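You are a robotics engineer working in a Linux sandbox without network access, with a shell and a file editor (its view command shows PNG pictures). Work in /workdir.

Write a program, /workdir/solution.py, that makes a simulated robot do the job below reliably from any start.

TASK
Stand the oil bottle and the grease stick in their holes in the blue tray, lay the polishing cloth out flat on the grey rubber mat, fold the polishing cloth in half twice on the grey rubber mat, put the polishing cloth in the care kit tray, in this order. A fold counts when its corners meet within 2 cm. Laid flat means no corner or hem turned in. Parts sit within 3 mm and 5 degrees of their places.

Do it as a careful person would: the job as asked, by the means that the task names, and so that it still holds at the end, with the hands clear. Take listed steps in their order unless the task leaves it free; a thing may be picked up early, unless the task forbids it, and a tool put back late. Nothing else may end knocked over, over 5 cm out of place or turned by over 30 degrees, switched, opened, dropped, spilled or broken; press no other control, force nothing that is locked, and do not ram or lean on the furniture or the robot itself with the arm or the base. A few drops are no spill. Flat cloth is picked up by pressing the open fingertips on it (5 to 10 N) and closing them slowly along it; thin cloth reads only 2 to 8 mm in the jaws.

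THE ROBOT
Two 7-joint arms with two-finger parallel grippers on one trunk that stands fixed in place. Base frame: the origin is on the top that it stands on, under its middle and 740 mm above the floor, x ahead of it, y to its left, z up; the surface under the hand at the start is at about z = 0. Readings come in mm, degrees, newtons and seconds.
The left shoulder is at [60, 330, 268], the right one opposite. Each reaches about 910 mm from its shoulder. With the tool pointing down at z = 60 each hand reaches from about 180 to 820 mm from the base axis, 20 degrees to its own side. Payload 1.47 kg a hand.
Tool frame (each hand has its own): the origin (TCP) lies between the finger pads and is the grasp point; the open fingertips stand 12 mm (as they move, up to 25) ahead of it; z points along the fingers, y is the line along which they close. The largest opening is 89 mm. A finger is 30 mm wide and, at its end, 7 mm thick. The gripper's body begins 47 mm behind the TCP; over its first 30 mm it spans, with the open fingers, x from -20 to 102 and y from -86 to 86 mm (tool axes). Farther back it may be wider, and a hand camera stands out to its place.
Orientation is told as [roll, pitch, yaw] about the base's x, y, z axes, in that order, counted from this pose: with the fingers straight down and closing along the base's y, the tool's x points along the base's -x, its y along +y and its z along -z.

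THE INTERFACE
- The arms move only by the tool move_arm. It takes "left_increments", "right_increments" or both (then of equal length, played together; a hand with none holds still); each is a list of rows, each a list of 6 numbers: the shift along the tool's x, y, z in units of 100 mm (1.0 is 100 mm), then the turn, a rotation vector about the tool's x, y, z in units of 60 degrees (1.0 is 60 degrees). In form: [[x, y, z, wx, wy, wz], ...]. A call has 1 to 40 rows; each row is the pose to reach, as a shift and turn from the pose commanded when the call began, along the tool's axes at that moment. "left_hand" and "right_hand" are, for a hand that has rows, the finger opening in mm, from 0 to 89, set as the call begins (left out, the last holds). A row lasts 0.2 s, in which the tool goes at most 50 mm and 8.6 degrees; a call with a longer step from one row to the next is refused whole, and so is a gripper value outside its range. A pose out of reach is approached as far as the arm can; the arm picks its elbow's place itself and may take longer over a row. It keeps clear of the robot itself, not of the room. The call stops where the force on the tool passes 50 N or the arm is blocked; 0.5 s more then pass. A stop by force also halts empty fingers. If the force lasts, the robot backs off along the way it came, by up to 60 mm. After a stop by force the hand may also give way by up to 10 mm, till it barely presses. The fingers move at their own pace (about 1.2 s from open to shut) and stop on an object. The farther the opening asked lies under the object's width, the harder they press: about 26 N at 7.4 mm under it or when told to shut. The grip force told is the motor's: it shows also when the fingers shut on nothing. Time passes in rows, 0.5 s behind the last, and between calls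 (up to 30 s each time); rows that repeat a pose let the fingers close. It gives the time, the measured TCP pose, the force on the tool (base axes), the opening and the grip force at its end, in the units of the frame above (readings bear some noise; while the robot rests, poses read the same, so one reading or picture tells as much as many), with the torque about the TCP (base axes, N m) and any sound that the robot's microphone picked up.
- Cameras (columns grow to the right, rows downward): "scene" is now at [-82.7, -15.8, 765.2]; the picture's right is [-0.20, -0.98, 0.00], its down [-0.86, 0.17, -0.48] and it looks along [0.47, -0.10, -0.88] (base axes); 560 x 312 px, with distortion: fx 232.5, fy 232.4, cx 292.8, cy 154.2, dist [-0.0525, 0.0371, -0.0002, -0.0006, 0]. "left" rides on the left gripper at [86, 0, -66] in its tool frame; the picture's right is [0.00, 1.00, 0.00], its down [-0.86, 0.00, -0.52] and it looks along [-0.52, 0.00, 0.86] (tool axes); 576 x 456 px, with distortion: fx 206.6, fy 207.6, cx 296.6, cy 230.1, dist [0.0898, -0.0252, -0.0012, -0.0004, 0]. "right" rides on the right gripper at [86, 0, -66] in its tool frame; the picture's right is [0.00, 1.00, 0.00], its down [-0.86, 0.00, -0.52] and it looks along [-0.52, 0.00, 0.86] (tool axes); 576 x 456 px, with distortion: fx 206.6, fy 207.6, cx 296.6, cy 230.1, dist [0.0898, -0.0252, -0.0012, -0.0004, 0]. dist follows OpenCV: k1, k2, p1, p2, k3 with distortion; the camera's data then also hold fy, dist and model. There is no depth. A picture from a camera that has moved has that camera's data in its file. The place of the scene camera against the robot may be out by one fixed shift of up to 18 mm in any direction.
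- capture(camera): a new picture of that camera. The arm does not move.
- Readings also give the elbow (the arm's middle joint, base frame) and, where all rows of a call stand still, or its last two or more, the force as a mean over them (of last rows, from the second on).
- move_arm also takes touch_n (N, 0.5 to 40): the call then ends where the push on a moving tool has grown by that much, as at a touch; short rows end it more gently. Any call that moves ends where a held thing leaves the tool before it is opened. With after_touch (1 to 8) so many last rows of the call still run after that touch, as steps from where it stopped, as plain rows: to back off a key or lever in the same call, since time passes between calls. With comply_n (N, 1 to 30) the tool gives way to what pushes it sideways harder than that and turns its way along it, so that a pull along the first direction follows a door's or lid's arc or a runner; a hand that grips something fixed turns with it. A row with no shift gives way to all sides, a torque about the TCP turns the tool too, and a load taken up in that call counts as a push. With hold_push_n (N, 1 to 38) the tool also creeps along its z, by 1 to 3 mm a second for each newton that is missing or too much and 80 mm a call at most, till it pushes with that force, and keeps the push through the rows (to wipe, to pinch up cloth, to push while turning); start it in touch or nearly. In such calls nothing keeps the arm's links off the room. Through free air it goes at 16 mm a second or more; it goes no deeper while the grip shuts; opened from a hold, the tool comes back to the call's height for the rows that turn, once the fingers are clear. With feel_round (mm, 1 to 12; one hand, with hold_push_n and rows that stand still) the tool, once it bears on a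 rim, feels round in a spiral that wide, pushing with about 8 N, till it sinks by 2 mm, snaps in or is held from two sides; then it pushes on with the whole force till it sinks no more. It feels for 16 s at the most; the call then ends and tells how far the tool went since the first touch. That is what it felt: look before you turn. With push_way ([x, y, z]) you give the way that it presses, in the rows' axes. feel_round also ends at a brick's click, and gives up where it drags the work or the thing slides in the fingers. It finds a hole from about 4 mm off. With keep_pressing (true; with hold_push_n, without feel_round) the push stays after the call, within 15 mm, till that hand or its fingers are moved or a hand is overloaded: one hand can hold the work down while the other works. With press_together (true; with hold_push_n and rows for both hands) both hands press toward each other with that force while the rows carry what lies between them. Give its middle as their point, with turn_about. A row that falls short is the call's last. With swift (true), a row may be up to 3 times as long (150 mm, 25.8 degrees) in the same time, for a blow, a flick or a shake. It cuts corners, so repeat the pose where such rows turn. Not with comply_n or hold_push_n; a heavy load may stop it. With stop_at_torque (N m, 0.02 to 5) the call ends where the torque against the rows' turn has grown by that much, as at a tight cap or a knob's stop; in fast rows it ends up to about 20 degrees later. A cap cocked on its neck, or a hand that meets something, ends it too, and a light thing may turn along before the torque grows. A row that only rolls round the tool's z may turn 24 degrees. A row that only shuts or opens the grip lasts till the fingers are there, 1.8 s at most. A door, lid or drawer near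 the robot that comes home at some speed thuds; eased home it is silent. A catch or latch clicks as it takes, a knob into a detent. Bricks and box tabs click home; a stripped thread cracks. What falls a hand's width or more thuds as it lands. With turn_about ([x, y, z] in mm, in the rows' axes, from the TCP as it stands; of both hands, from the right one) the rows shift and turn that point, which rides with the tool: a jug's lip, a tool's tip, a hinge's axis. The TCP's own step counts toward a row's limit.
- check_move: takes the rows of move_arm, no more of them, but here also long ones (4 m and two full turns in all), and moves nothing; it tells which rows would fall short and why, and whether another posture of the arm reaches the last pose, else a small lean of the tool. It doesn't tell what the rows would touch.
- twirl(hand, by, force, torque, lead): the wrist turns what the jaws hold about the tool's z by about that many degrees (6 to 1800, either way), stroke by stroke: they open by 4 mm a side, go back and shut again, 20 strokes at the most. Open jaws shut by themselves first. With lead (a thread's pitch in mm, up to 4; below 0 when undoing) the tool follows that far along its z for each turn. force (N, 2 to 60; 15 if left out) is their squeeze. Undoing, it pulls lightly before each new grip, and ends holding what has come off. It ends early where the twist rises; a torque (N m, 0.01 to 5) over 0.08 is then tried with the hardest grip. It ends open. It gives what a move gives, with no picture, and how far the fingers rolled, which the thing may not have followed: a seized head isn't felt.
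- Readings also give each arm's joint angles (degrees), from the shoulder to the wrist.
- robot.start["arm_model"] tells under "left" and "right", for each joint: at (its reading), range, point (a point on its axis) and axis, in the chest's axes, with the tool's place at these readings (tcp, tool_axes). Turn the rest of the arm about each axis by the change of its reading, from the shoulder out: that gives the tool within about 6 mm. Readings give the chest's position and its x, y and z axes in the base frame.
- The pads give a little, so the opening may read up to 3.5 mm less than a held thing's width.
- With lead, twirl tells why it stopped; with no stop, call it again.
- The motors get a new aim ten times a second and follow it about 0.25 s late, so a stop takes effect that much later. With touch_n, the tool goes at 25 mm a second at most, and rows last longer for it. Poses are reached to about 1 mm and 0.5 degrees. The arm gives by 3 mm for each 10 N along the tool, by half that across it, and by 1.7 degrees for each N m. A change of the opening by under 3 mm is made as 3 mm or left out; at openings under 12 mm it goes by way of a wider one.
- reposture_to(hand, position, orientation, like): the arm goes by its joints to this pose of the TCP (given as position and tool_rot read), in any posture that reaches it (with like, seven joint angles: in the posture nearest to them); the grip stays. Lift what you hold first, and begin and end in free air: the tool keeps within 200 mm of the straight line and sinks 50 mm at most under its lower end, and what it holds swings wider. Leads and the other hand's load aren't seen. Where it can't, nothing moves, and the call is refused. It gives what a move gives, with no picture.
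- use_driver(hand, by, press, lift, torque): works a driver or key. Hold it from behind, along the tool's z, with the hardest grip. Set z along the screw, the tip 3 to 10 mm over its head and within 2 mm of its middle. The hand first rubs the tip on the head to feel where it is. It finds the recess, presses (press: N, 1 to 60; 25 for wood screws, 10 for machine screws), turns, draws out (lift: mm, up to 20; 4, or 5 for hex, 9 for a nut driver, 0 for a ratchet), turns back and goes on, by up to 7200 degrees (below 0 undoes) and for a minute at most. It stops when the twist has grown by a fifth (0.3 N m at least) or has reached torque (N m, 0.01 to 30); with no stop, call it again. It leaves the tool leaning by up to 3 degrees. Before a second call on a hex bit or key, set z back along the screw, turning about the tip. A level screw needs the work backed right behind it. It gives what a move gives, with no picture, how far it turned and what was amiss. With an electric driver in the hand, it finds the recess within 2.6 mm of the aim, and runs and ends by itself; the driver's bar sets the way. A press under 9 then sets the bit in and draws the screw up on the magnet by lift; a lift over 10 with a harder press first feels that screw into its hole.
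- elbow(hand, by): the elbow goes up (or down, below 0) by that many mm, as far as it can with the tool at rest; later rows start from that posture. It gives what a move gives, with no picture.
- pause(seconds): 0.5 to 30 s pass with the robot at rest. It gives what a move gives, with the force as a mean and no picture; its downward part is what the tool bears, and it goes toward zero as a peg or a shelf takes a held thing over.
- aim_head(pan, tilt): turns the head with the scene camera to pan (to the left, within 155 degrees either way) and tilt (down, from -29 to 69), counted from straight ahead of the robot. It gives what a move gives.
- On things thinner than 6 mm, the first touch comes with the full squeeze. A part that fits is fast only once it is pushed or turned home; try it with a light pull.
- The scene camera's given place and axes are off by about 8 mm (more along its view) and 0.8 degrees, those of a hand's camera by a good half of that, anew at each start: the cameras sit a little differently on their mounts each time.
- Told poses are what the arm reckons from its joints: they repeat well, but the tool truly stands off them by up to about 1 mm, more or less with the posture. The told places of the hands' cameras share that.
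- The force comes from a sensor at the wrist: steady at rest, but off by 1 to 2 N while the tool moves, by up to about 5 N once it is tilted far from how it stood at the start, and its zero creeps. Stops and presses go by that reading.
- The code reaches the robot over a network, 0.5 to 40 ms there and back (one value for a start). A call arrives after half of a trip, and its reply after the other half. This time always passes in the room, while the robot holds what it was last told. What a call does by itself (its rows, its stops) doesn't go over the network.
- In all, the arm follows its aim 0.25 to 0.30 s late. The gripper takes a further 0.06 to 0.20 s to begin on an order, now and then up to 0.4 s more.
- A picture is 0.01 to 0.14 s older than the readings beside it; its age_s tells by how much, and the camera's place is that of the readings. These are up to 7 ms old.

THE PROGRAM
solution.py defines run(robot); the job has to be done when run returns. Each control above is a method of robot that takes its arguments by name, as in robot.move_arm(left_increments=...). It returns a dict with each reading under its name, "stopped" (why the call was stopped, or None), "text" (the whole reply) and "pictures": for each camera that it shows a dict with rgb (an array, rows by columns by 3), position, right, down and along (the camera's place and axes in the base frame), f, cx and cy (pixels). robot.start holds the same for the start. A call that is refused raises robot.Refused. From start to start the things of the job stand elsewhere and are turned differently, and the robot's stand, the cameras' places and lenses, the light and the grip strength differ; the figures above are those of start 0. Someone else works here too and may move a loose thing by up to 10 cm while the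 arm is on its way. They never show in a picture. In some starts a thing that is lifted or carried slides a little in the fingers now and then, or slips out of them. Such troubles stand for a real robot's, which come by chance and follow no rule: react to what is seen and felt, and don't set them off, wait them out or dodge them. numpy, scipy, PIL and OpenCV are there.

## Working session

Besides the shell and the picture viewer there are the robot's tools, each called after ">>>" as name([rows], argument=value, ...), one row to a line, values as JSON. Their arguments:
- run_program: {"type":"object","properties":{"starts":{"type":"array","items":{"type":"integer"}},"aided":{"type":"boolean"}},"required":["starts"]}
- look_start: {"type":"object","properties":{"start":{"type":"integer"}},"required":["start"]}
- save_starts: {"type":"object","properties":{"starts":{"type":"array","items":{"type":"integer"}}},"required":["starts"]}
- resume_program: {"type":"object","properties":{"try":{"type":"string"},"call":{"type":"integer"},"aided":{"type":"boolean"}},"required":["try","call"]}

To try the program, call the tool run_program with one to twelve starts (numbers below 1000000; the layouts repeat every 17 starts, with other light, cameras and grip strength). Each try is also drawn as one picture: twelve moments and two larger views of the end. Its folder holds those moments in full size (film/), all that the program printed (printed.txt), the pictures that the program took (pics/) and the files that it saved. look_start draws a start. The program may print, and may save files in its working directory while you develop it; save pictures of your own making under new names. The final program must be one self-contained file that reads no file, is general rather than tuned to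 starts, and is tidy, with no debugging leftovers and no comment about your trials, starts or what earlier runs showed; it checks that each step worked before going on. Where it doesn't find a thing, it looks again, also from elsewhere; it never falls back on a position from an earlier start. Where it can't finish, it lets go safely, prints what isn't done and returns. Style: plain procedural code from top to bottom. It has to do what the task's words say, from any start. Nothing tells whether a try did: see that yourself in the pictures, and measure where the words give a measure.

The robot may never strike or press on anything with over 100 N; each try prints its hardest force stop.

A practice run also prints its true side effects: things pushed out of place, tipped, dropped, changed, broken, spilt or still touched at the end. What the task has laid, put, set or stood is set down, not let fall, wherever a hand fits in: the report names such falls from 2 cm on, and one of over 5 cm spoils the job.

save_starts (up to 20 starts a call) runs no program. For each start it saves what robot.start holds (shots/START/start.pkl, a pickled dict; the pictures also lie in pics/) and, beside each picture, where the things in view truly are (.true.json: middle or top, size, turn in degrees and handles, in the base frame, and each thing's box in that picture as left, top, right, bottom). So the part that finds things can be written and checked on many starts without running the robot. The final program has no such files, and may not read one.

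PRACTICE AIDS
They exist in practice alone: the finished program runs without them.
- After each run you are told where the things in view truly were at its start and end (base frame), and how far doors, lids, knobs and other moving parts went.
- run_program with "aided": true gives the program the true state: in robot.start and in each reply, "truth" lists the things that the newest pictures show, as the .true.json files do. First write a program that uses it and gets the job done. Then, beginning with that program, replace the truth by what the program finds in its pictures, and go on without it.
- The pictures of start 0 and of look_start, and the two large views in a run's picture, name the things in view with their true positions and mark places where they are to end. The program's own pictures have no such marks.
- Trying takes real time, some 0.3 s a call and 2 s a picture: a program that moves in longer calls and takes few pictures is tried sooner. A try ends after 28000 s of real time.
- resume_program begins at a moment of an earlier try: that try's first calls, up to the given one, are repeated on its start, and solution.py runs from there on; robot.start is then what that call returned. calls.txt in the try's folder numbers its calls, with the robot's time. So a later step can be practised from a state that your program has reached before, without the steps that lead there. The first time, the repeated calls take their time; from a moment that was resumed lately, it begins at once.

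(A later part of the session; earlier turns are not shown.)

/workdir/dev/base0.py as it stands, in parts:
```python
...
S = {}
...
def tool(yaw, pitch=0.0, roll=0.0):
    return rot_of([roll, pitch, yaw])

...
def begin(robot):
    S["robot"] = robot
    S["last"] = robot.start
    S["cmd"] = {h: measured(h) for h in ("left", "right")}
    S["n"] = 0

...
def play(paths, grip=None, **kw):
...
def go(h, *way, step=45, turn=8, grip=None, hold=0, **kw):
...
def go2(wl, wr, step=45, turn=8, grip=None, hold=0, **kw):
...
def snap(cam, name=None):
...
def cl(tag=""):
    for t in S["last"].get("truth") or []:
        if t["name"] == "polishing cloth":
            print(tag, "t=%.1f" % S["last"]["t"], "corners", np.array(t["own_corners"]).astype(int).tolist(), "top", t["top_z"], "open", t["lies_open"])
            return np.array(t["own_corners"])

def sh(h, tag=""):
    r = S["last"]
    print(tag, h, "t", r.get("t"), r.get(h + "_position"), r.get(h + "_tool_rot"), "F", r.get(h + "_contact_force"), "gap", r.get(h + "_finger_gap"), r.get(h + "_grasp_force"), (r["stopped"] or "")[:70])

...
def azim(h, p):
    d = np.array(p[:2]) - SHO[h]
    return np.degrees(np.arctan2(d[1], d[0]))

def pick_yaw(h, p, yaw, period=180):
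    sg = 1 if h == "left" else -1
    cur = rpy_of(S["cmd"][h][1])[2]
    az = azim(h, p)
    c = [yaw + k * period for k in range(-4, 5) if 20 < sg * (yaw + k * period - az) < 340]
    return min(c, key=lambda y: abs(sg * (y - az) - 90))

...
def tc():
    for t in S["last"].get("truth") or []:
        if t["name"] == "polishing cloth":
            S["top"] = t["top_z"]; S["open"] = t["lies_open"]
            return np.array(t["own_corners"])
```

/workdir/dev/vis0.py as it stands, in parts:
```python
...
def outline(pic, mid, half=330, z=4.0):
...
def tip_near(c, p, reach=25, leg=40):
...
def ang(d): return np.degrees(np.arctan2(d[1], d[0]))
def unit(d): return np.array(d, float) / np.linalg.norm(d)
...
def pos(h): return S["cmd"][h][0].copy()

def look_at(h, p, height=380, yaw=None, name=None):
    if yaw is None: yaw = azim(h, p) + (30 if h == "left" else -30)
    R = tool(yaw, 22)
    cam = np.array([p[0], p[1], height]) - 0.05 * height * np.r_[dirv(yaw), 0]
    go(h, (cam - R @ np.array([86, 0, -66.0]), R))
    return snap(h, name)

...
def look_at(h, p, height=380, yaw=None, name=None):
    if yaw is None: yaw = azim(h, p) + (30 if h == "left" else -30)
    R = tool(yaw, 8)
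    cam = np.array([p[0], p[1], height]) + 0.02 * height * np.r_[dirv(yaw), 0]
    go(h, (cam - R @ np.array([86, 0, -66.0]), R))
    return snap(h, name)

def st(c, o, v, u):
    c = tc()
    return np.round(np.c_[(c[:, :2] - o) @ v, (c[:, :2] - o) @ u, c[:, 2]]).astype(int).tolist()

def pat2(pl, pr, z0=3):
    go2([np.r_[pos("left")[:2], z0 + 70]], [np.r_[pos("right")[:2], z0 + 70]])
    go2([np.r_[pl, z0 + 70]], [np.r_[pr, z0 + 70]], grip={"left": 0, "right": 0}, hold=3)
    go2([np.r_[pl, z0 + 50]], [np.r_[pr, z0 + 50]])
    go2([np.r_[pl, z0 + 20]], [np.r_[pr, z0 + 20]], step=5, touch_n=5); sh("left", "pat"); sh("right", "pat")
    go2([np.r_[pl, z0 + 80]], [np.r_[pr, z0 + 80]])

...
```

View /workdir/tmp/a.png

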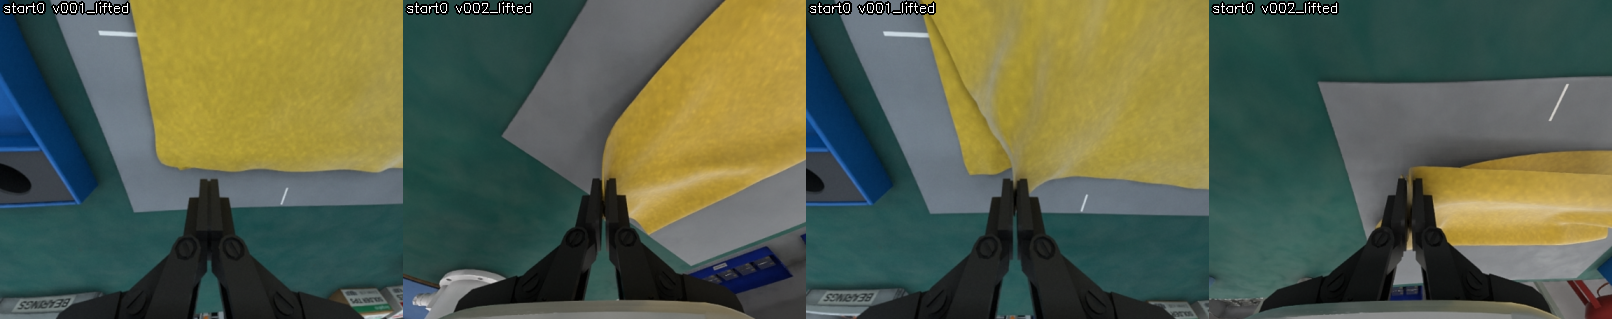

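```bash
cd /workdir; ls; ls dev runs; cat dev/base0.py
```

```text
dev
pics
runs
shots
solution.py
start0
tmp
dev:
base0.py
e1.py
e10.py
e2.py
e3.py
e4.py
e5.py
e6.py
e7.py
e8.py
e9.py
mont.py
tv.py
vis0.py

runs:
002_start0
003_start0
004_start0
005_start0
005_start10
005_start7
006_start0
007_start0
008_start0
009_start0
010_start0
011_start0
012_start0
013_start0
014_start0
015_start0
016_start0
017_start0
import pickle, time
import numpy as np
import cv2
from scipy.spatial.transform import Rotation as Rot

DOWN = np.diag([-1.0, 1.0, -1.0])
S = {}

def rot_of(rpy):
    return Rot.from_euler("xyz", rpy, degrees=True).as_matrix() @ DOWN

def rpy_of(R):
    return Rot.from_matrix(R @ DOWN).as_euler("xyz", degrees=True)

def tool(yaw, pitch=0.0, roll=0.0):
    return rot_of([roll, pitch, yaw])

def measured(h):
    r = S["last"]
    return np.array(r[h + "_position"], float), rot_of(r[h + "_tool_rot"])

def begin(robot):
    S["robot"] = robot
    S["last"] = robot.start
    S["cmd"] = {h: measured(h) for h in ("left", "right")}
    S["n"] = 0

def note(r):
    S["last"] = r
    return r

def sample(p0, R0, way, step, turn):
    out = []
    for p1, R1 in way:
        p1 = np.array(p1, float)
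        rv = Rot.from_matrix(R0.T @ R1).as_rotvec()
        n = max(1, int(np.ceil(max(np.linalg.norm(p1 - p0) / step, np.degrees(np.linalg.norm(rv)) / turn))))
        for i in range(1, n + 1):
            out.append((p0 + (p1 - p0) * i / n, R0 @ Rot.from_rotvec(rv * i / n).as_matrix()))
        p0, R0 = p1, R1
    return out

def play(paths, grip=None, **kw):
    n = max(len(v) for v in paths.values())
    paths = {h: v + [v[-1]] * (n - len(v)) for h, v in paths.items()}
    for k in range(0, n, 40):
        args = dict(kw)
        for h, v in paths.items():
            p0, R0 = S["cmd"][h]
            args[h + "_increments"] = [[float(a) for a in np.r_[R0.T @ (p - p0) / 100, np.degrees(Rot.from_matrix(R0.T @ R).as_rotvec()) / 60]] for p, R in v[k:k + 40]]
            if grip and h in grip and k == 0:
                args[h + "_hand"] = float(grip[h])
        r = note(S["robot"].move_arm(**args))
        for h, v in paths.items():
            want = v[min(k + 40, n) - 1]
            m = measured(h)
            if r["stopped"] or "hold_push_n" in kw or np.linalg.norm(m[0] - want[0]) > 8:
                S["cmd"][h] = m
            else:
                S["cmd"][h] = want
        if r["stopped"]:
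            break
    return r

def go(h, *way, step=45, turn=8, grip=None, hold=0, **kw):
    p0, R0 = S["cmd"][h]
    way = [w if isinstance(w, tuple) else (w, None) for w in way]
    full = []
    R = R0
    for p, Rn in way:
        R = R if Rn is None else Rn
        full.append((p, R))
    path = sample(p0, R0, full, step, turn)
    path += [path[-1]] * hold
    return play({h: path}, grip=None if grip is None else {h: grip}, **kw)

def go2(wl, wr, step=45, turn=8, grip=None, hold=0, **kw):
    cur = dict(S["cmd"])
    paths = {"left": [], "right": []}
    for a, b in zip(wl, wr):
        tg = {}
        n = 1
        for h, w in (("left", a), ("right", b)):
            w = w if isinstance(w, tuple) else (w, cur[h][1])
            tg[h] = (np.array(w[0], float), w[1])
            n = max(n, len(sample(*cur[h], [tg[h]], step, turn)))
        for h in tg:
            p0, R0 = cur[h]; p1, R1 = tg[h]
            rv = Rot.from_matrix(R0.T @ R1).as_rotvec()
            paths[h] += [(p0 + (p1 - p0) * i / n, R0 @ Rot.from_rotvec(rv * i / n).as_matrix()) for i in range(1, n + 1)]
            cur[h] = tg[h]
    for h in paths:
        paths[h] += [paths[h][-1]] * hold
    return play(paths, grip=grip, **kw)

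def fingers(h, gap, rows=1, **kw):
    return play({h: [S["cmd"][h]] * rows}, grip={h: gap}, **kw)

def snap(cam, name=None):
    r = S["robot"].capture(camera=cam)
    pic = r["pictures"][cam]
    S["n"] += 1
    d = {k: v for k, v in r.items() if k != "pictures"}
    d.update({k: v for k, v in S["last"].items() if k not in d and k != "pictures"})
    d["pic"] = pic; d["cam"] = cam
    pickle.dump(d, open("v%03d_%s.pkl" % (S["n"], name or cam), "wb"))
    S["truth"] = r.get("truth")
    return pic

def show(tag=""):
    r = S["last"]
    print(tag, "t", r.get("t"), "stopped", r["stopped"])
    for h in ("left", "right"):
        print("   ", h, r.get(h + "_position"), r.get(h + "_tool_rot"), "F", r.get(h + "_contact_force"), "gap", r.get(h + "_finger_gap"), r.get(h + "_grasp_force"), r.get(h + "_joint angles"))

def true(name):
    for t in S["truth"]:
        if t["name"] == name:
            return t

def cl(tag=""):
    for t in S["last"].get("truth") or []:
        if t["name"] == "polishing cloth":
            print(tag, "t=%.1f" % S["last"]["t"], "corners", np.array(t["own_corners"]).astype(int).tolist(), "top", t["top_z"], "open", t["lies_open"])
            return np.array(t["own_corners"])

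def sh(h, tag=""):
    r = S["last"]
    print(tag, h, "t", r.get("t"), r.get(h + "_position"), r.get(h + "_tool_rot"), "F", r.get(h + "_contact_force"), "gap", r.get(h + "_finger_gap"), r.get(h + "_grasp_force"), (r["stopped"] or "")[:70])

SHO = {"left": np.array([60, 330.0]), "right": np.array([60, -330.0])}
def azim(h, p):
    d = np.array(p[:2]) - SHO[h]
    return np.degrees(np.arctan2(d[1], d[0]))

def pick_yaw(h, p, yaw, period=180):
    sg = 1 if h == "left" else -1
    cur = rpy_of(S["cmd"][h][1])[2]
    az = azim(h, p)
    c = [yaw + k * period for k in range(-4, 5) if 20 < sg * (yaw + k * period - az) < 340]
    return min(c, key=lambda y: abs(sg * (y - az) - 90))

def pinch(h, p, yaw, gap=40, z0=3, push=7):
    go(h, ([p[0], p[1], 70], tool(yaw)), grip=gap)
    go(h, [p[0], p[1], z0 + 34])
    go(h, [p[0], p[1], z0 + 15], step=5, touch_n=3); sh(h, "touch")
    fingers(h, 0, rows=2, hold_push_n=push); sh(h, "closed")

def tc():
    for t in S["last"].get("truth") or []:
        if t["name"] == "polishing cloth":
            S["top"] = t["top_z"]; S["open"] = t["lies_open"]
            return np.array(t["own_corners"])
```

```bash
cd /workdir; cat dev/vis0.py; echo ------; cat dev/e8.py; echo ------; cat dev/e10.py; echo -----; cat dev/e4.py; cat dev/mont.py dev/tv.py
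```

```text
def project(pic, P):
    d = np.asarray(P, float) - pic["position"]
    z = np.maximum(d @ pic["along"], 1e-3)
    x, y = d @ pic["right"] / z, d @ pic["down"] / z
    k1, k2, p1, p2, k3 = pic["dist"]
    r2 = x * x + y * y
    far = r2 > 3.4
    r2 = np.minimum(r2, 3.4)
    g = 1 + r2 * (k1 + r2 * (k2 + r2 * k3))
    u = pic["f"] * (x * g + 2 * p1 * x * y + p2 * (r2 + 2 * x * x)) + pic["cx"]
    v = pic["fy"] * (y * g + p1 * (r2 + 2 * y * y) + 2 * p2 * x * y) + pic["cy"]
    return np.stack([np.where(far, -1e4, u), np.where(far, -1e4, v)], -1)

def topview(pic, mid, half, z=4.0, res=1.0, img=None):
    n = int(2 * half / res)
    a = (np.arange(n) - (n - 1) / 2) * res
    X, Y = np.meshgrid(mid[0] + a, mid[1] + a, indexing="ij")
    uv = project(pic, np.stack([X, Y, np.full_like(X, z)], -1)).astype(np.float32)
    src = pic["rgb"] if img is None else img
    top = cv2.remap(src, uv[..., 0], uv[..., 1], cv2.INTER_LINEAR)
    return top, np.array([mid[0] + a[0], mid[1] + a[0]])

def yellow(rgb):
    c = rgb.astype(np.float32)
    r, g, b = c[..., 0], c[..., 1], c[..., 2]
    return np.where(g > 0.6 * r, (r - b) / (r + g + b + 30), 0).astype(np.float32)

def outline(pic, mid, half=330, z=4.0):
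    y, org = topview(pic, mid, half, z, img=yellow(pic["rgb"]))
    m = (cv2.GaussianBlur(y, (0, 0), 0.8) > 0.16).astype(np.uint8)
    cs, _ = cv2.findContours(m, cv2.RETR_EXTERNAL, cv2.CHAIN_APPROX_NONE)
    c = max(cs, key=cv2.contourArea)[:, 0, ::-1] + org
    s = np.r_[0, np.cumsum(np.linalg.norm(np.diff(np.vstack([c, c[:1]]), axis=0), axis=1))]
    t = np.arange(0, s[-1], 1.0)
    return np.stack([np.interp(t, s, np.r_[c[:, i], c[0, i]]) for i in (0, 1)], 1)

def tip_near(c, p, reach=25, leg=40):
    n = len(c)
    a, b = np.roll(c, 20, 0) - c, np.roll(c, -20, 0) - c
    cosv = (a * b).sum(1) / np.linalg.norm(a, axis=1) / np.linalg.norm(b, axis=1)
    cosv[np.linalg.norm(c - p[:2], axis=1) > reach] = -2
    i = int(np.argmax(cosv))
    ds = []
    for sg in (1, -1):
        q = c[(i + sg * np.arange(6, leg)) % n]
        d = np.linalg.svd(q - q.mean(0))[2][0]
        ds.append((q.mean(0), d * np.sign(d @ (q[-1] - q[0]))))
    (m1, d1), (m2, d2) = ds
    t = np.linalg.solve(np.c_[d1, -d2], m2 - m1)
    return m1 + t[0] * d1, d1, d2

def ang(d): return np.degrees(np.arctan2(d[1], d[0]))
def unit(d): return np.array(d, float) / np.linalg.norm(d)
def dirv(a): return np.array([np.cos(np.radians(a)), np.sin(np.radians(a))])
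def yaw_now(h): return rpy_of(S["cmd"][h][1])[2]
def pos(h): return S["cmd"][h][0].copy()

def look_at(h, p, height=380, yaw=None, name=None):
    if yaw is None: yaw = azim(h, p) + (30 if h == "left" else -30)
    R = tool(yaw, 22)
    cam = np.array([p[0], p[1], height]) - 0.05 * height * np.r_[dirv(yaw), 0]
    go(h, (cam - R @ np.array([86, 0, -66.0]), R))
    return snap(h, name)

def pinch2(pl, yl, pr, yr, gap=40, push=7, z0=3):
    go2([(np.r_[pl, 90], tool(yl))], [(np.r_[pr, 90], tool(yr))], grip={"left": gap, "right": gap})
    go2([np.r_[pl, z0 + 34]], [np.r_[pr, z0 + 34]])
    go2([np.r_[pl, z0 + 15]], [np.r_[pr, z0 + 15]], step=5, touch_n=3); sh("left", "touch"); sh("right", "touch")
    play({h: [S["cmd"][h]] * 2 for h in ("left", "right")}, hold_push_n=push)
    play({h: [S["cmd"][h]] * 2 for h in ("left", "right")}, grip={"left": 0, "right": 0}, hold_push_n=push); sh("left", "closed"); sh("right", "closed")

def look_at(h, p, height=380, yaw=None, name=None):
    if yaw is None: yaw = azim(h, p) + (30 if h == "left" else -30)
    R = tool(yaw, 8)
    cam = np.array([p[0], p[1], height]) + 0.02 * height * np.r_[dirv(yaw), 0]
    go(h, (cam - R @ np.array([86, 0, -66.0]), R))
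    return snap(h, name)

def st(c, o, v, u):
    c = tc()
    return np.round(np.c_[(c[:, :2] - o) @ v, (c[:, :2] - o) @ u, c[:, 2]]).astype(int).tolist()

def pat2(pl, pr, z0=3):
    go2([np.r_[pos("left")[:2], z0 + 70]], [np.r_[pos("right")[:2], z0 + 70]])
    go2([np.r_[pl, z0 + 70]], [np.r_[pr, z0 + 70]], grip={"left": 0, "right": 0}, hold=3)
    go2([np.r_[pl, z0 + 50]], [np.r_[pr, z0 + 50]])
    go2([np.r_[pl, z0 + 20]], [np.r_[pr, z0 + 20]], step=5, touch_n=5); sh("left", "pat"); sh("right", "pat")
    go2([np.r_[pl, z0 + 80]], [np.r_[pr, z0 + 80]])

def dists(c):
    return [int(round(np.linalg.norm(c[i] - c[j]))) for i in range(4) for j in range(i)]
------
def run(robot):
    begin(robot)
    T=time.time()
    c = cl("start")
    N, L = c[0][:2], c[3][:2]
    u = unit(L - N); v = np.array([u[1], -u[0]])
    def log(tag): print(tag, st(None, N, v, u), S['top'], S['open'])
    go("right", ([450, -200, 150], tool(-90)))
    go2([(np.r_[c[2][:2] - [12, 0], 100], tool(90))], [(np.r_[c[1][:2], 100], tool(-180))])
    pat2(c[2][:2] - [12, 0], c[1][:2]); log("patted")
    gap, ins = 44, 18
    pl, pr = L + unit(v - u) * ins, N + unit(v + u) * ins
    yl = pick_yaw("left", pl, ang(v - u) + 90); yr = pick_yaw("right", pr, ang(v + u) + 90)
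    if yl < 90: yl += 180
    go2([(np.r_[pl, 150], tool(yl))], [(np.r_[pr, 150], tool(yr))])
    pinch2(pl, yl, pr, yr, gap); log("pinched")
    def at(s, z, w=0): return np.r_[L + v * s - u * (16 - w), z + 28], np.r_[N + v * s + u * (16 - w), z + 28]
    def path(*w, **kw):
        w = [at(*x) for x in w]
        go2([x[0] for x in w], [x[1] for x in w], **kw)
    path((80, 160), (120, 325), (70, 325), step=40, hold=2); log("hang"); sh("left"); sh("right")
    path((70, 310), (120, 275), (270, 135), step=30, hold=1); log("half")
    snap("left", "half"); snap("right", "half")
    c = tc(); se = ((c[1][:2] + c[2][:2]) / 2 - N) @ v
    path((se + 120, 115), (se + 60, 65), (se + 14, 22), (se + 16, 12), step=30, hold=1); log("down"); sh("left"); sh("right")
    go2([pos("left")], [pos("right")], grip={"left": 50, "right": 50}, hold=3); log("open")
    a, b = pos("left"), pos("right")
    go2([a + [0, 0, 40]], [b + [0, 0, 40]]); log("up")
    snap("left", "open"); snap("right", "open")
    pat2(a[:2], b[:2], 6); log("patted")
    snap("left", "pat"); snap("right", "pat")
    go2([(pos("left") + [-100, 200, 200], tool(90))], [pos("right") + [0, -150, 200]]); log("up")
    look_at("left", [480, 0], 330, name="laid"); log("laid")
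    print("real", time.time()-T)
------
def trial(h, ks, kind, gap, ins, lat, push, tilt, u, v):
    c = tc()
    o = c[list(ks)][:, :2].mean(0)
    w = -u if h == "left" else u
    if kind == "end": d = w; p = o + w * ins + v * lat
    elif kind == "long": d = v; p = o + v * ins + w * lat
    else: d = unit(v + w); p = o + d * ins
    yaw = pick_yaw(h, p, ang(d) + 90)
    R = Rot.from_rotvec(np.radians(tilt) * np.array([d[1], -d[0], 0])).as_matrix() @ tool(yaw)
    def rel_c():
        c = tc()[list(ks)]; return np.round(np.c_[(c[:, :2] - o) @ v, (c[:, :2] - o) @ w, c[:, 2]]).astype(int).tolist()
    a0 = rel_c()
    go(h, (np.r_[p, 120], R), np.r_[p, 42], grip=gap)
    go(h, np.r_[p, 10], step=5, touch_n=3)
    r = play({h: [S["cmd"][h]] * 2}, hold_push_n=push); z0 = r[h + "_position"][2]; t1 = r["t"]; tq = r[h + "_torque"]
    r = fingers(h, 0, rows=2, hold_push_n=push); t2 = r["t"]
    g = r[h + "_finger_gap"]; a = rel_c(); z1 = r[h + "_position"][2]
    r = go(h, np.r_[p + d * 15, 28 + 60], step=25); b = rel_c()
    print("%s %s gap %d ins %d lat %d push %d tilt %d | z %.1f %.1f tq %s dt %.1f gap %.1f %.1f before %s closed %s lifted %s" % (h, kind, gap, ins, lat, push, tilt, z0, z1, tq, t2 - t1, g, r[h + "_finger_gap"], a0, a, b))
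    snap(h, "lifted")

def run(robot):
    begin(robot)
    c = tc()
    u = unit(c[3][:2] + c[2][:2] - c[0][:2] - c[1][:2]); v = np.array([u[1], -u[0]])
    go("left", [500, 200, 200])
    for t in TRIALS:
        trial(t[0], (2, 3) if t[0] == "left" else (0, 1), *t[1:], u, v)
-----
def run(robot):
    begin(robot)
    T=time.time()
    pic = snap("left"); S["last"]["truth"] = S["truth"]
    c = cl("start")
    tip, d1, d2 = tip_near(outline(pic, [450, 0]), c[2])
    d = unit(d1 + d2); print(tip, d1, d2)
    q = c[2][:2] + 15 * d
    yaw = pick_yaw("left", q, ang(d) + 90)
    go("left", ([q[0], q[1], 150], tool(yaw)))
    pinch("left", q, yaw)
    snap("left", "pinched")
    u = dirv(45); v = dirv(-45); M = np.array([480, 4])
    def pair(s, z, W): return np.r_[M + v * (s - 150) + u * W / 2, z], np.r_[M + v * (s - 150) - u * W / 2, z]
    W = 240
    a, b = pair(-70, 380, W)
    Rl = tool(pick_yaw("left", a, 180 + 0 + 90)); Rr = tool(pick_yaw("right", b, 90 + 90))
    print(yaw, rpy_of(Rl), rpy_of(Rr))
    go2([np.r_[q, 200], (a, Rl)], [pos("right") + [30, 30, 150], (b, Rr)], step=40); cl("up"); sh("left"); sh("right")
    for i in range(10):
        W += 10
        a, b = pair(-70, 380, W)
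        r = go2([a], [b], hold=2)
        f = (np.array(r["right_mean force"]) - r["left_mean force"])[:2] @ u / 2
        print(W, round(f, 2), r["left_finger_gap"], r["right_finger_gap"])
        if f > 1.2: break
    cl("hang")
    snap("scene", "hang")
    W -= 8
    w = [pair(-70, 345, W), pair(0, 290, W), pair(280, 45, W), pair(295, 32, W)]
    go2([x[0] for x in w], [x[1] for x in w], step=30); cl("laid")
    snap("scene", "laid")
    go2([pos("left")], [pos("right")], grip={"left": 40, "right": 40}, hold=4); cl("open")
    go2([pos("left") + [0, 0, 60], pos("left") + [-100, 200, 250]], [pos("right") + [0, 0, 60], pos("right") + [-100, -150, 250]]); cl("up")
    look_at("left", M, name="laid"); cl("laid")
    print("real", time.time()-T)
import sys, glob, pickle, cv2, numpy as np, os
# usage: mont.py out cols scale files...
out, cols, sc = sys.argv[1], int(sys.argv[2]), float(sys.argv[3])
ims=[]
for f in sys.argv[4:]:
    if f.endswith('.pkl'):
        im=pickle.load(open(f,'rb'))['pic']['rgb'][:,:,::-1].copy()
    else: im=cv2.imread(f)
    im=cv2.resize(im,None,fx=sc,fy=sc,interpolation=cv2.INTER_AREA if sc<1 else cv2.INTER_CUBIC)
    lab=os.path.basename(f)[:-4]
    if len(set(os.path.dirname(x) for x in sys.argv[4:]))>1: lab=f.split('/')[1].split('_')[-1]+' '+lab
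    cv2.putText(im,lab,(3,12),0,0.45,(0,0,0),3);cv2.putText(im,lab,(3,12),0,0.45,(255,255,255),1)
    ims.append(im)
H=max(i.shape[0] for i in ims);W=max(i.shape[1] for i in ims)
rows=[]
for k in range(0,len(ims),cols):
    r=ims[k:k+cols]; h=max(i.shape[0] for i in r)
    row=np.zeros((h,W*cols,3),np.uint8)
    for j,i in enumerate(r): row[:i.shape[0],j*W:j*W+i.shape[1]]=i
    rows.append(row)
cv2.imwrite('/workdir/tmp/'+out+'.png',np.vstack(rows))
# tv.py out cols mid_x mid_y half res files...   top views (x up, y left) with true corners
import sys,os
exec(open('/workdir/dev/base0.py').read()); exec(open('/workdir/dev/vis0.py').read())
out,cols,mx,my,half,res=sys.argv[1],int(sys.argv[2]),sys.argv[3],sys.argv[4],float(sys.argv[5]),float(sys.argv[6])
ims=[]
for f in sys.argv[7:]:
    d=pickle.load(open(f,'rb')); pic=d['pic']
    tr=[t for t in d.get('truth') or [] if t['name']=='polishing cloth']
    mid=tr[0]['centre'][:2] if mx=='c' else (float(mx),float(my))
    im,org=topview(pic,mid,half,4,res)
    im=im[:,:,::-1].copy()
    if tr:
        for k,c in enumerate(tr[0]['own_corners']):
            p=((np.array(c[:2])-org)/res)[::-1]
            cv2.circle(im,(int(round(p[0])),int(round(p[1]))),5,[(0,0,255),(255,0,0),(255,0,255),(0,0,0)][k],1,cv2.LINE_AA)
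    im=im[::-1,::-1].copy()
    lab=f.split('/')[-2]+' '+os.path.basename(f)[:-4]
    cv2.putText(im,lab,(3,12),0,0.45,(0,0,0),3);cv2.putText(im,lab,(3,12),0,0.45,(255,255,255),1)
    ims.append(im)
while len(ims)%cols: ims.append(np.zeros_like(ims[0]))
cv2.imwrite('/workdir/tmp/'+out+'.png',np.vstack([np.hstack(ims[k:k+cols]) for k in range(0,len(ims),cols)]))
```

```bash
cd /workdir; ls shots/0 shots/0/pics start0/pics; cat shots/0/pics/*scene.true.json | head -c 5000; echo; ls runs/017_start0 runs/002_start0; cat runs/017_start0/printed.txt
```

```text
shots/0:
pics
start.pkl

shots/0/pics:
000_left.json
000_left.png
000_left.true.json
000_right.json
000_right.png
000_right.true.json
000_scene.json
000_scene.png
000_scene.true.json

start0/pics:
000_left.json
000_left.png
000_right.json
000_right.png
000_scene.json
000_scene.png
{"time_s": 0.0, "things": [{"name": "rail oil bottle", "centre": [362.0, -334.0, 47.0], "size": [32.0, 32.0, 94.0], "yaw": -113.0, "tilt": 0, "foot_top_z": [0.0, 94.0], "box": [343, 120, 355, 138]}, {"name": "grease stick", "centre": [228.0, -424.0, 32.0], "size": [22.0, 22.0, 64.0], "yaw": -62.0, "tilt": 0, "foot_top_z": [0.0, 64.0], "box": [378, 150, 391, 163]}, {"name": "polishing cloth", "centre": [166.0, -133.0, 21.0], "corners": [[311.0, -124.0, 13.0], [110.0, -49.0, 12.0], [59.0, -165.0, 2.0], [211.0, -272.0, 1.0]], "top_z": 68.0, "own_corners": [[68.0, -195.0, 1.0], [131.0, -88.0, 1.0], [266.0, -163.0, 1.0], [211.0, -272.0, 1.0]], "lies_open": 0.29, "box": [286, 152, 343, 223]}, {"name": "grey rubber mat", "top": [491.0, 4.0, 3.0], "size": [410.0, 370.0], "yaw": 45.0}, {"name": "care kit tray", "top": [767.0, 223.0, 4.0], "size": [224.0, 224.0], "yaw": 45.0}]}
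runs/002_start0:
calls.txt
film
film.png
pics
printed.txt
solution.py
v001_tray0.pkl
v002_tray1.pkl
v003_tray2.pkl
v004_cloth0.pkl
v005_cloth1.pkl
v006_cloth2.pkl
v007_bottle.pkl
v008_stick.pkl
v009_scene.pkl

runs/017_start0:
calls.txt
film
film.png
pics
printed.txt
solution.py
v001_lifted.pkl
v002_lifted.pkl
left end gap 50 ins 35 lat 20 push 10 tilt 0 | z 36.4 30.9 tq [-0.03, 0.03, 0.0] dt 2.2 gap 2.5 2.5 before [[-4, 3, 4], [4, -3, 4]] closed [[-6, 3, 4], [6, 6, 6]] lifted [[-5, -1, 4], [4, 66, 29]]
right end gap 60 ins 20 lat 16 push 14 tilt 2 | z 25.9 30.2 tq [-0.39, 0.28, -0.05] dt 5.8 gap 4.3 3.6 before [[-11, 7, 4], [11, -7, 12]] closed [[-11, 29, 18], [9, 13, 4]] lifted [[-11, 28, 64], [10, 21, 35]]
```

View /workdir/start0/pics/000_scene.png

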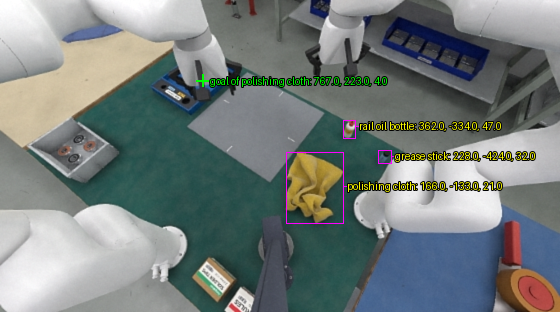

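```bash
cd /workdir/dev; cat > e11.py <<'EOF'
def press2(pl, Rl, pr, Rr, gap, push, z0=3):
    tip = np.interp(gap, [0, 25, 40, 55, 70, 89], [24.6, 25.3, 24.4, 22.1, 18.8, 12.3])
    go2([(np.r_[pl, 100], Rl)], [(np.r_[pr, 100], Rr)], grip={"left": gap, "right": gap}, hold=2); sh("left", "over"); sh("right", "over")
    go2([np.r_[pl, z0 + tip + 20], np.r_[pl, z0 + tip + 7]], [np.r_[pr, z0 + tip + 20], np.r_[pr, z0 + tip + 7]], step=30)
    play({h: [S["cmd"][h]] * 5 for h in ("left", "right")}, hold_push_n=push); sh("left", "pressed"); sh("right", "pressed")
    play({h: [S["cmd"][h]] * 2 for h in ("left", "right")}, grip={"left": 0, "right": 0}, hold_push_n=push); sh("left", "closed"); sh("right", "closed")

def run(robot):
    begin(robot)
    T = time.time()
    c = cl("start")
    u = unit(c[3][:2] + c[2][:2] - c[0][:2] - c[1][:2]); v = np.array([u[1], -u[0]])
    K = c[:2, :2].mean(0)
    def log(tag): print(tag, st(None, K, v, u), S['top'], S['open'])
    log("start")
    pic = snap("left", "start")
    o = outline(pic, [480, 0])
    Sp = K - v * 160
    Sp, d1, d2 = tip_near(o, Sp); print("spine end", Sp, (Sp - K) @ v, (Sp - K) @ u)
    al = ALPHA
    dl = u * np.cos(np.radians(al)) + v * np.sin(np.radians(al)); dr = u * np.cos(np.radians(al)) - v * np.sin(np.radians(al))
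    pl, pr = Sp + u * INS + v * LAT, K + u * INS - v * LAT
    yl, yr = ang(dl) - 90, ang(dr) + 90
    yl = pick_yaw("left", pl, yl, 360); yr = pick_yaw("right", pr, yr, 360)
    print(yl, yr, azim("left", pl), azim("right", pr))
    go("left", (np.r_[pl - v * 100, 200], tool(yl)))
    go("right", (np.r_[pr + v * 100, 200], tool(yr)))
    press2(pl, tool(yl), pr, tool(yr), GAP, PUSH); log("pinched")
    def at(s, z, w=0): return np.r_[pl + u * s + v * w, z + 28], np.r_[pr + u * s - v * w, z + 28]
    def path(*w, **kw):
        w = [at(*x) for x in w]
        go2([x[0] for x in w], [x[1] for x in w], **kw)
    path((60, 130), step=40); log("lift"); snap("left", "lift"); snap("right", "lift"); snap("scene", "lift")
    path((120, 325), (60, 325), step=40, hold=2); log("hang"); sh("left"); sh("right")
    snap("scene", "hang")
    path((60, 310), (110, 275), (260, 135), step=30, hold=1); log("half")
    snap("left", "half"); snap("right", "half")
    c = tc(); se = ((c[2][:2] + c[3][:2]) / 2 - K) @ u - INS
    path((se + 120, 115), (se + 60, 65), (se + 14, 24), (se + 16, 14), step=30, hold=1); log("down"); sh("left"); sh("right")
    go2([pos("left")], [pos("right")], grip={"left": 50, "right": 50}, hold=3); log("open")
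    a, b = pos("left"), pos("right")
    go2([a + [0, 0, 40]], [b + [0, 0, 40]]); log("up")
    snap("left", "open"); snap("right", "open")
    pat2(a[:2], b[:2], 6); log("patted")
    go2([pos("left") + np.r_[-v * 100, 200]], [pos("right") + np.r_[v * 150, 200]]); log("up")
    look_at("left", [480, 0], 330, name="laid"); log("laid")
    print("real", time.time()-T)
ALPHA, INS, LAT, GAP, PUSH = 25, 17, 15, 54, 10
EOF
cat base0.py vis0.py e11.py > ../solution.py; cat ../runs/014_start0/printed.txt | tail -8
```

```text
open [[67, -5, 9], [68, -4, 8], [55, 311, 4], [70, 317, 4]] 24.0 0.5
up [[66, -4, 9], [67, -5, 8], [55, 311, 4], [68, 317, 4]] 23.0 0.5
pat left t 124.8 [524.6, 172.0, 30.1] [0.1, 0.0, 179.3] F [0.4, 0.0, 1.8] gap 0.0 21.0 stopped in row 6 (right hand): the force on the tool changed by as muc
pat right t 124.8 [308.2, -41.0, 30.7] [-0.3, -0.1, -91.1] F [0.2, 0.2, 2.5] gap 0.0 19.6 stopped in row 6 (right hand): the force on the tool changed by as muc
patted [[62, -4, 5], [67, -5, 6], [55, 312, 4], [64, 318, 4]] 23.0 0.5
up [[62, -4, 5], [67, -5, 6], [55, 312, 4], [64, 318, 4]] 23.0 0.5
laid [[62, -4, 5], [67, -5, 6], [55, 312, 4], [64, 318, 4]] 23.0 0.5
real 170.91581225395203
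```

>>> resume_program(try="runs/014_start0", call=83, aided=true)

```text
start 0: the program crashed; ended at 134 s after 1 calls; force stops 0; side effects: none; picture: runs/018_start0/film.png
truly, at the start (base frame, mm): rail oil bottle middle [362.0, -334.0, 47.0], turned -113.0 degrees; grease stick middle [228.0, -424.0, 32.0], turned -62.0 degrees; polishing cloth middle [166.0, -133.0, 21.0], its own corners [[68.0, -195.0, 1.0], [131.0, -88.0, 1.0], [266.0, -163.0, 1.0], [211.0, -272.0, 1.0]], 29% lying open; grey rubber mat top [491.0, 4.0, 3.0], turned 45.0 degrees; care kit tray top [767.0, 223.0, 4.0], turned 45.0 degrees
truly, at the end (base frame, mm): rail oil bottle middle [362.0, -334.0, 47.0], turned -113.0 degrees; grease stick middle [228.0, -424.0, 32.0], turned -62.0 degrees; polishing cloth middle [453.0, 16.0, 7.0], its own corners [[283.0, -39.0, 5.0], [286.0, -44.0, 6.0], [506.0, 185.0, 4.0], [516.0, 183.0, 4.0]], 50% lying open; grey rubber mat top [491.0, 4.0, 3.0], turned 45.0 degrees; care kit tray top [767.0, 223.0, 4.0], turned 45.0 degrees; care kit tray middle [746.0, 244.0, 15.0], turned 45.0 degrees
start t=133.6 corners [[283, -39, 5], [286, -44, 6], [506, 185, 4], [516, 183, 4]] top 23.0 open 0.5
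start [[-3, 1, 5], [3, -1, 6], [-4, 317, 4], [4, 322, 4]] 23.0 0.5
spine end [ 332.46155743 -111.73210028] 83.61017217547182 -15.562712153329075
Traceback (most recent call last):
  File "solution.py", line 269, in run
    yl = pick_yaw("left", pl, yl, 360); yr = pick_yaw("right", pr, yr, 360)
  File "solution.py", line 141, in pick_yaw
    return min(c, key=lambda y: abs(sg * (y - az) - 90))
ValueError: min() iterable argument is empty
```

```bash
cd /workdir/dev; cat >> vis0.py <<'EOF'

def tipz(gap): return np.interp(gap, [0, 25, 40, 55, 70, 89], [24.6, 25.3, 24.4, 22.1, 18.8, 12.3])

def press1(h, p, R, gap, push, z0=3):
    go(h, (np.r_[p, 100], R), grip=gap, hold=2)
    go(h, np.r_[p, z0 + tipz(gap) + 20], np.r_[p, z0 + tipz(gap) + 7], step=30)
    play({h: [S["cmd"][h]] * 5}, hold_push_n=push); sh(h, "pressed")
    play({h: [S["cmd"][h]] * 2}, grip={h: 0}, hold_push_n=push); sh(h, "closed")

def pat(h, p, z0=3, R=None, first=True):
    if first: go(h, np.r_[pos(h)[:2], z0 + 75])
    go(h, (np.r_[p, z0 + 75], R), grip=0, hold=3 if first else 0)
    go(h, np.r_[p, z0 + 50], np.r_[p, z0 + 34], step=25)
    play({h: [S["cmd"][h]] * 4}, hold_push_n=6); sh(h, "pat")
    go(h, np.r_[p, z0 + 75])
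EOF
cat > e12.py <<'EOF'
def run(robot):
    begin(robot)
    T = time.time()
    c = cl("start")
    u = unit(c[3][:2] + c[2][:2] - c[0][:2] - c[1][:2]); v = np.array([u[1], -u[0]])
    K = c[:2, :2].mean(0)
    def log(tag): print(tag, st(None, K, v, u), S['top'], S['open'])
    log("start")
    pic = snap("left", "start")
    o = outline(pic, [480, 0])
    Sp, d1, d2 = tip_near(o, K + v * 160); print("spine end", Sp, (Sp - K) @ v, (Sp - K) @ u)
    h = "right"
    go("left", [350, 300, 300])
    p = K + v * 82 + u * (INS + (Sp - K) @ u / 2)
    yaw = pick_yaw(h, p, ang(u) + 90)
    press1(h, p, tool(yaw), GAP, PUSH); log("pinched"); snap(h, "pinched")
    def path(*w, **kw):
        go(h, *[np.r_[p + u * s, z + 28] for s, z in w], **kw)
    path((60, 130), step=40); log("lift"); snap("right", "lift"); snap("scene", "lift")
    path((120, 325), (60, 325), step=40, hold=2); log("hang"); sh(h)
    snap("scene", "hang")
    path((60, 310), (110, 275), (260, 135), step=30, hold=1); log("half")
    snap("right", "half")
    c = tc(); se = ((c[2][:2] + c[3][:2]) / 2 - K) @ u - INS
    path((se + 120, 115), (se + 60, 65), (se + 14, 24), (se + 16, 14), step=30, hold=1); log("down"); sh(h)
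    go(h, pos(h), grip=60, hold=3); log("open")
    a = pos(h)
    go(h, a + [0, 0, 60]); log("up")
    snap("right", "open")
    pat(h, a[:2], 6); log("patted")
    snap("right", "pat1")
    pat(h, a[:2] - v * 55, 6, first=False); log("patted")
    pat(h, a[:2] + v * 55, 6, first=False); log("patted")
    look_at(h, [480, 0], 330, name="laid"); log("laid")
    print("real", time.time()-T)
INS, GAP, PUSH = 18, 64, 10
EOF
cat base0.py vis0.py e12.py > ../solution.py
```

```text
(no output)
```

>>> resume_program(try="runs/014_start0", call=83, aided=true)

```text
start 0: the program ran to its end; ended at 175 s after 34 calls; force stops 0; side effects: none; picture: runs/019_start0/film.png
truly, at the start (base frame, mm): rail oil bottle middle [362.0, -334.0, 47.0], turned -113.0 degrees; grease stick middle [228.0, -424.0, 32.0], turned -62.0 degrees; polishing cloth middle [166.0, -133.0, 21.0], its own corners [[68.0, -195.0, 1.0], [131.0, -88.0, 1.0], [266.0, -163.0, 1.0], [211.0, -272.0, 1.0]], 29% lying open; grey rubber mat top [491.0, 4.0, 3.0], turned 45.0 degrees; care kit tray top [767.0, 223.0, 4.0], turned 45.0 degrees
truly, at the end (base frame, mm): rail oil bottle middle [362.0, -334.0, 47.0], turned -113.0 degrees; polishing cloth middle [431.0, -20.0, 9.0], its own corners [[308.0, -13.0, 4.0], [311.0, -24.0, 4.0], [335.0, -22.0, 4.0], [343.0, -12.0, 4.0]], 28% lying open; grey rubber mat top [491.0, 4.0, 3.0], turned 45.0 degrees; care kit tray top [767.0, 223.0, 4.0], turned 45.0 degrees; care kit tray middle [746.0, 244.0, 15.0], turned 45.0 degrees; ball bearing middle [469.0, 623.0, 11.0], turned 52.0 degrees
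start t=133.6 corners [[283, -39, 5], [286, -44, 6], [506, 185, 4], [516, 183, 4]] top 23.0 open 0.5
start [[-3, 1, 5], [3, -1, 6], [-4, 317, 4], [4, 322, 4]] 23.0 0.5
spine end [ 371.72038456 -170.71226322] 153.10631011969537 -29.354084048117457
pressed right t 141.2 [347.5, -94.4, 23.4] [0.7, 0.0, -45.1] F [-0.5, 0.1, 9.8] gap 65.5 3.3 
closed right t 143.7 [351.7, -91.2, 30.0] [1.6, 0.0, -45.1] F [4.6, 5.1, 9.1] gap 6.8 14.7 
pinched [[1, -3, 21], [10, -2, 20], [-3, 313, 4], [2, 313, 6]] 25.0 0.46
lift [[4, 36, 135], [10, 40, 135], [-2, 306, 4], [2, 306, 6]] 143.0 0.41
hang [[3, 47, 336], [9, 48, 336], [25, 74, 17], [27, 83, 20]] 345.0 0.07
 right t 147.9 [387.4, -54.8, 353.3] [0.2, 0.0, -45.1] F [0.3, 0.0, 0.0] gap 6.8 14.3 
half [[0, 252, 148], [9, 252, 150], [22, 50, 7], [21, 63, 8]] 154.0 0.33
down [[0, 40, 27], [8, 40, 29], [22, 50, 4], [20, 62, 6]] 34.0 0.26
 right t 154.0 [382.9, -59.2, 42.2] [0.1, 0.0, -45.1] F [0.3, -0.1, 0.2] gap 6.8 14.3 
open [[-1, 36, 4], [6, 33, 4], [22, 50, 4], [20, 62, 5]] 26.0 0.28
up [[-1, 36, 4], [6, 33, 4], [22, 50, 4], [20, 62, 5]] 26.0 0.28
pat right t 162.8 [383.6, -57.5, 35.2] [0.3, 0.1, -45.1] F [0.8, 0.8, 3.7] gap 0.0 20.7 
patted [[-3, 36, 4], [6, 33, 4], [22, 50, 4], [20, 62, 5]] 27.0 0.28
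pat right t 167.3 [343.8, -21.5, 31.4] [0.1, 0.0, -45.1] F [-1.7, -2.0, 7.1] gap 0.0 20.8 
patted [[-4, 37, 4], [6, 31, 4], [22, 50, 4], [20, 62, 4]] 26.0 0.28
pat right t 171.9 [422.8, -97.6, 31.8] [0.3, 0.0, -45.1] F [0.8, 0.1, 3.9] gap 0.0 20.5 
patted [[-4, 37, 4], [6, 31, 4], [22, 50, 4], [20, 62, 4]] 25.0 0.28
laid [[-4, 37, 4], [6, 31, 4], [22, 50, 4], [20, 62, 4]] 25.0 0.28
real 148.8114686012268
```

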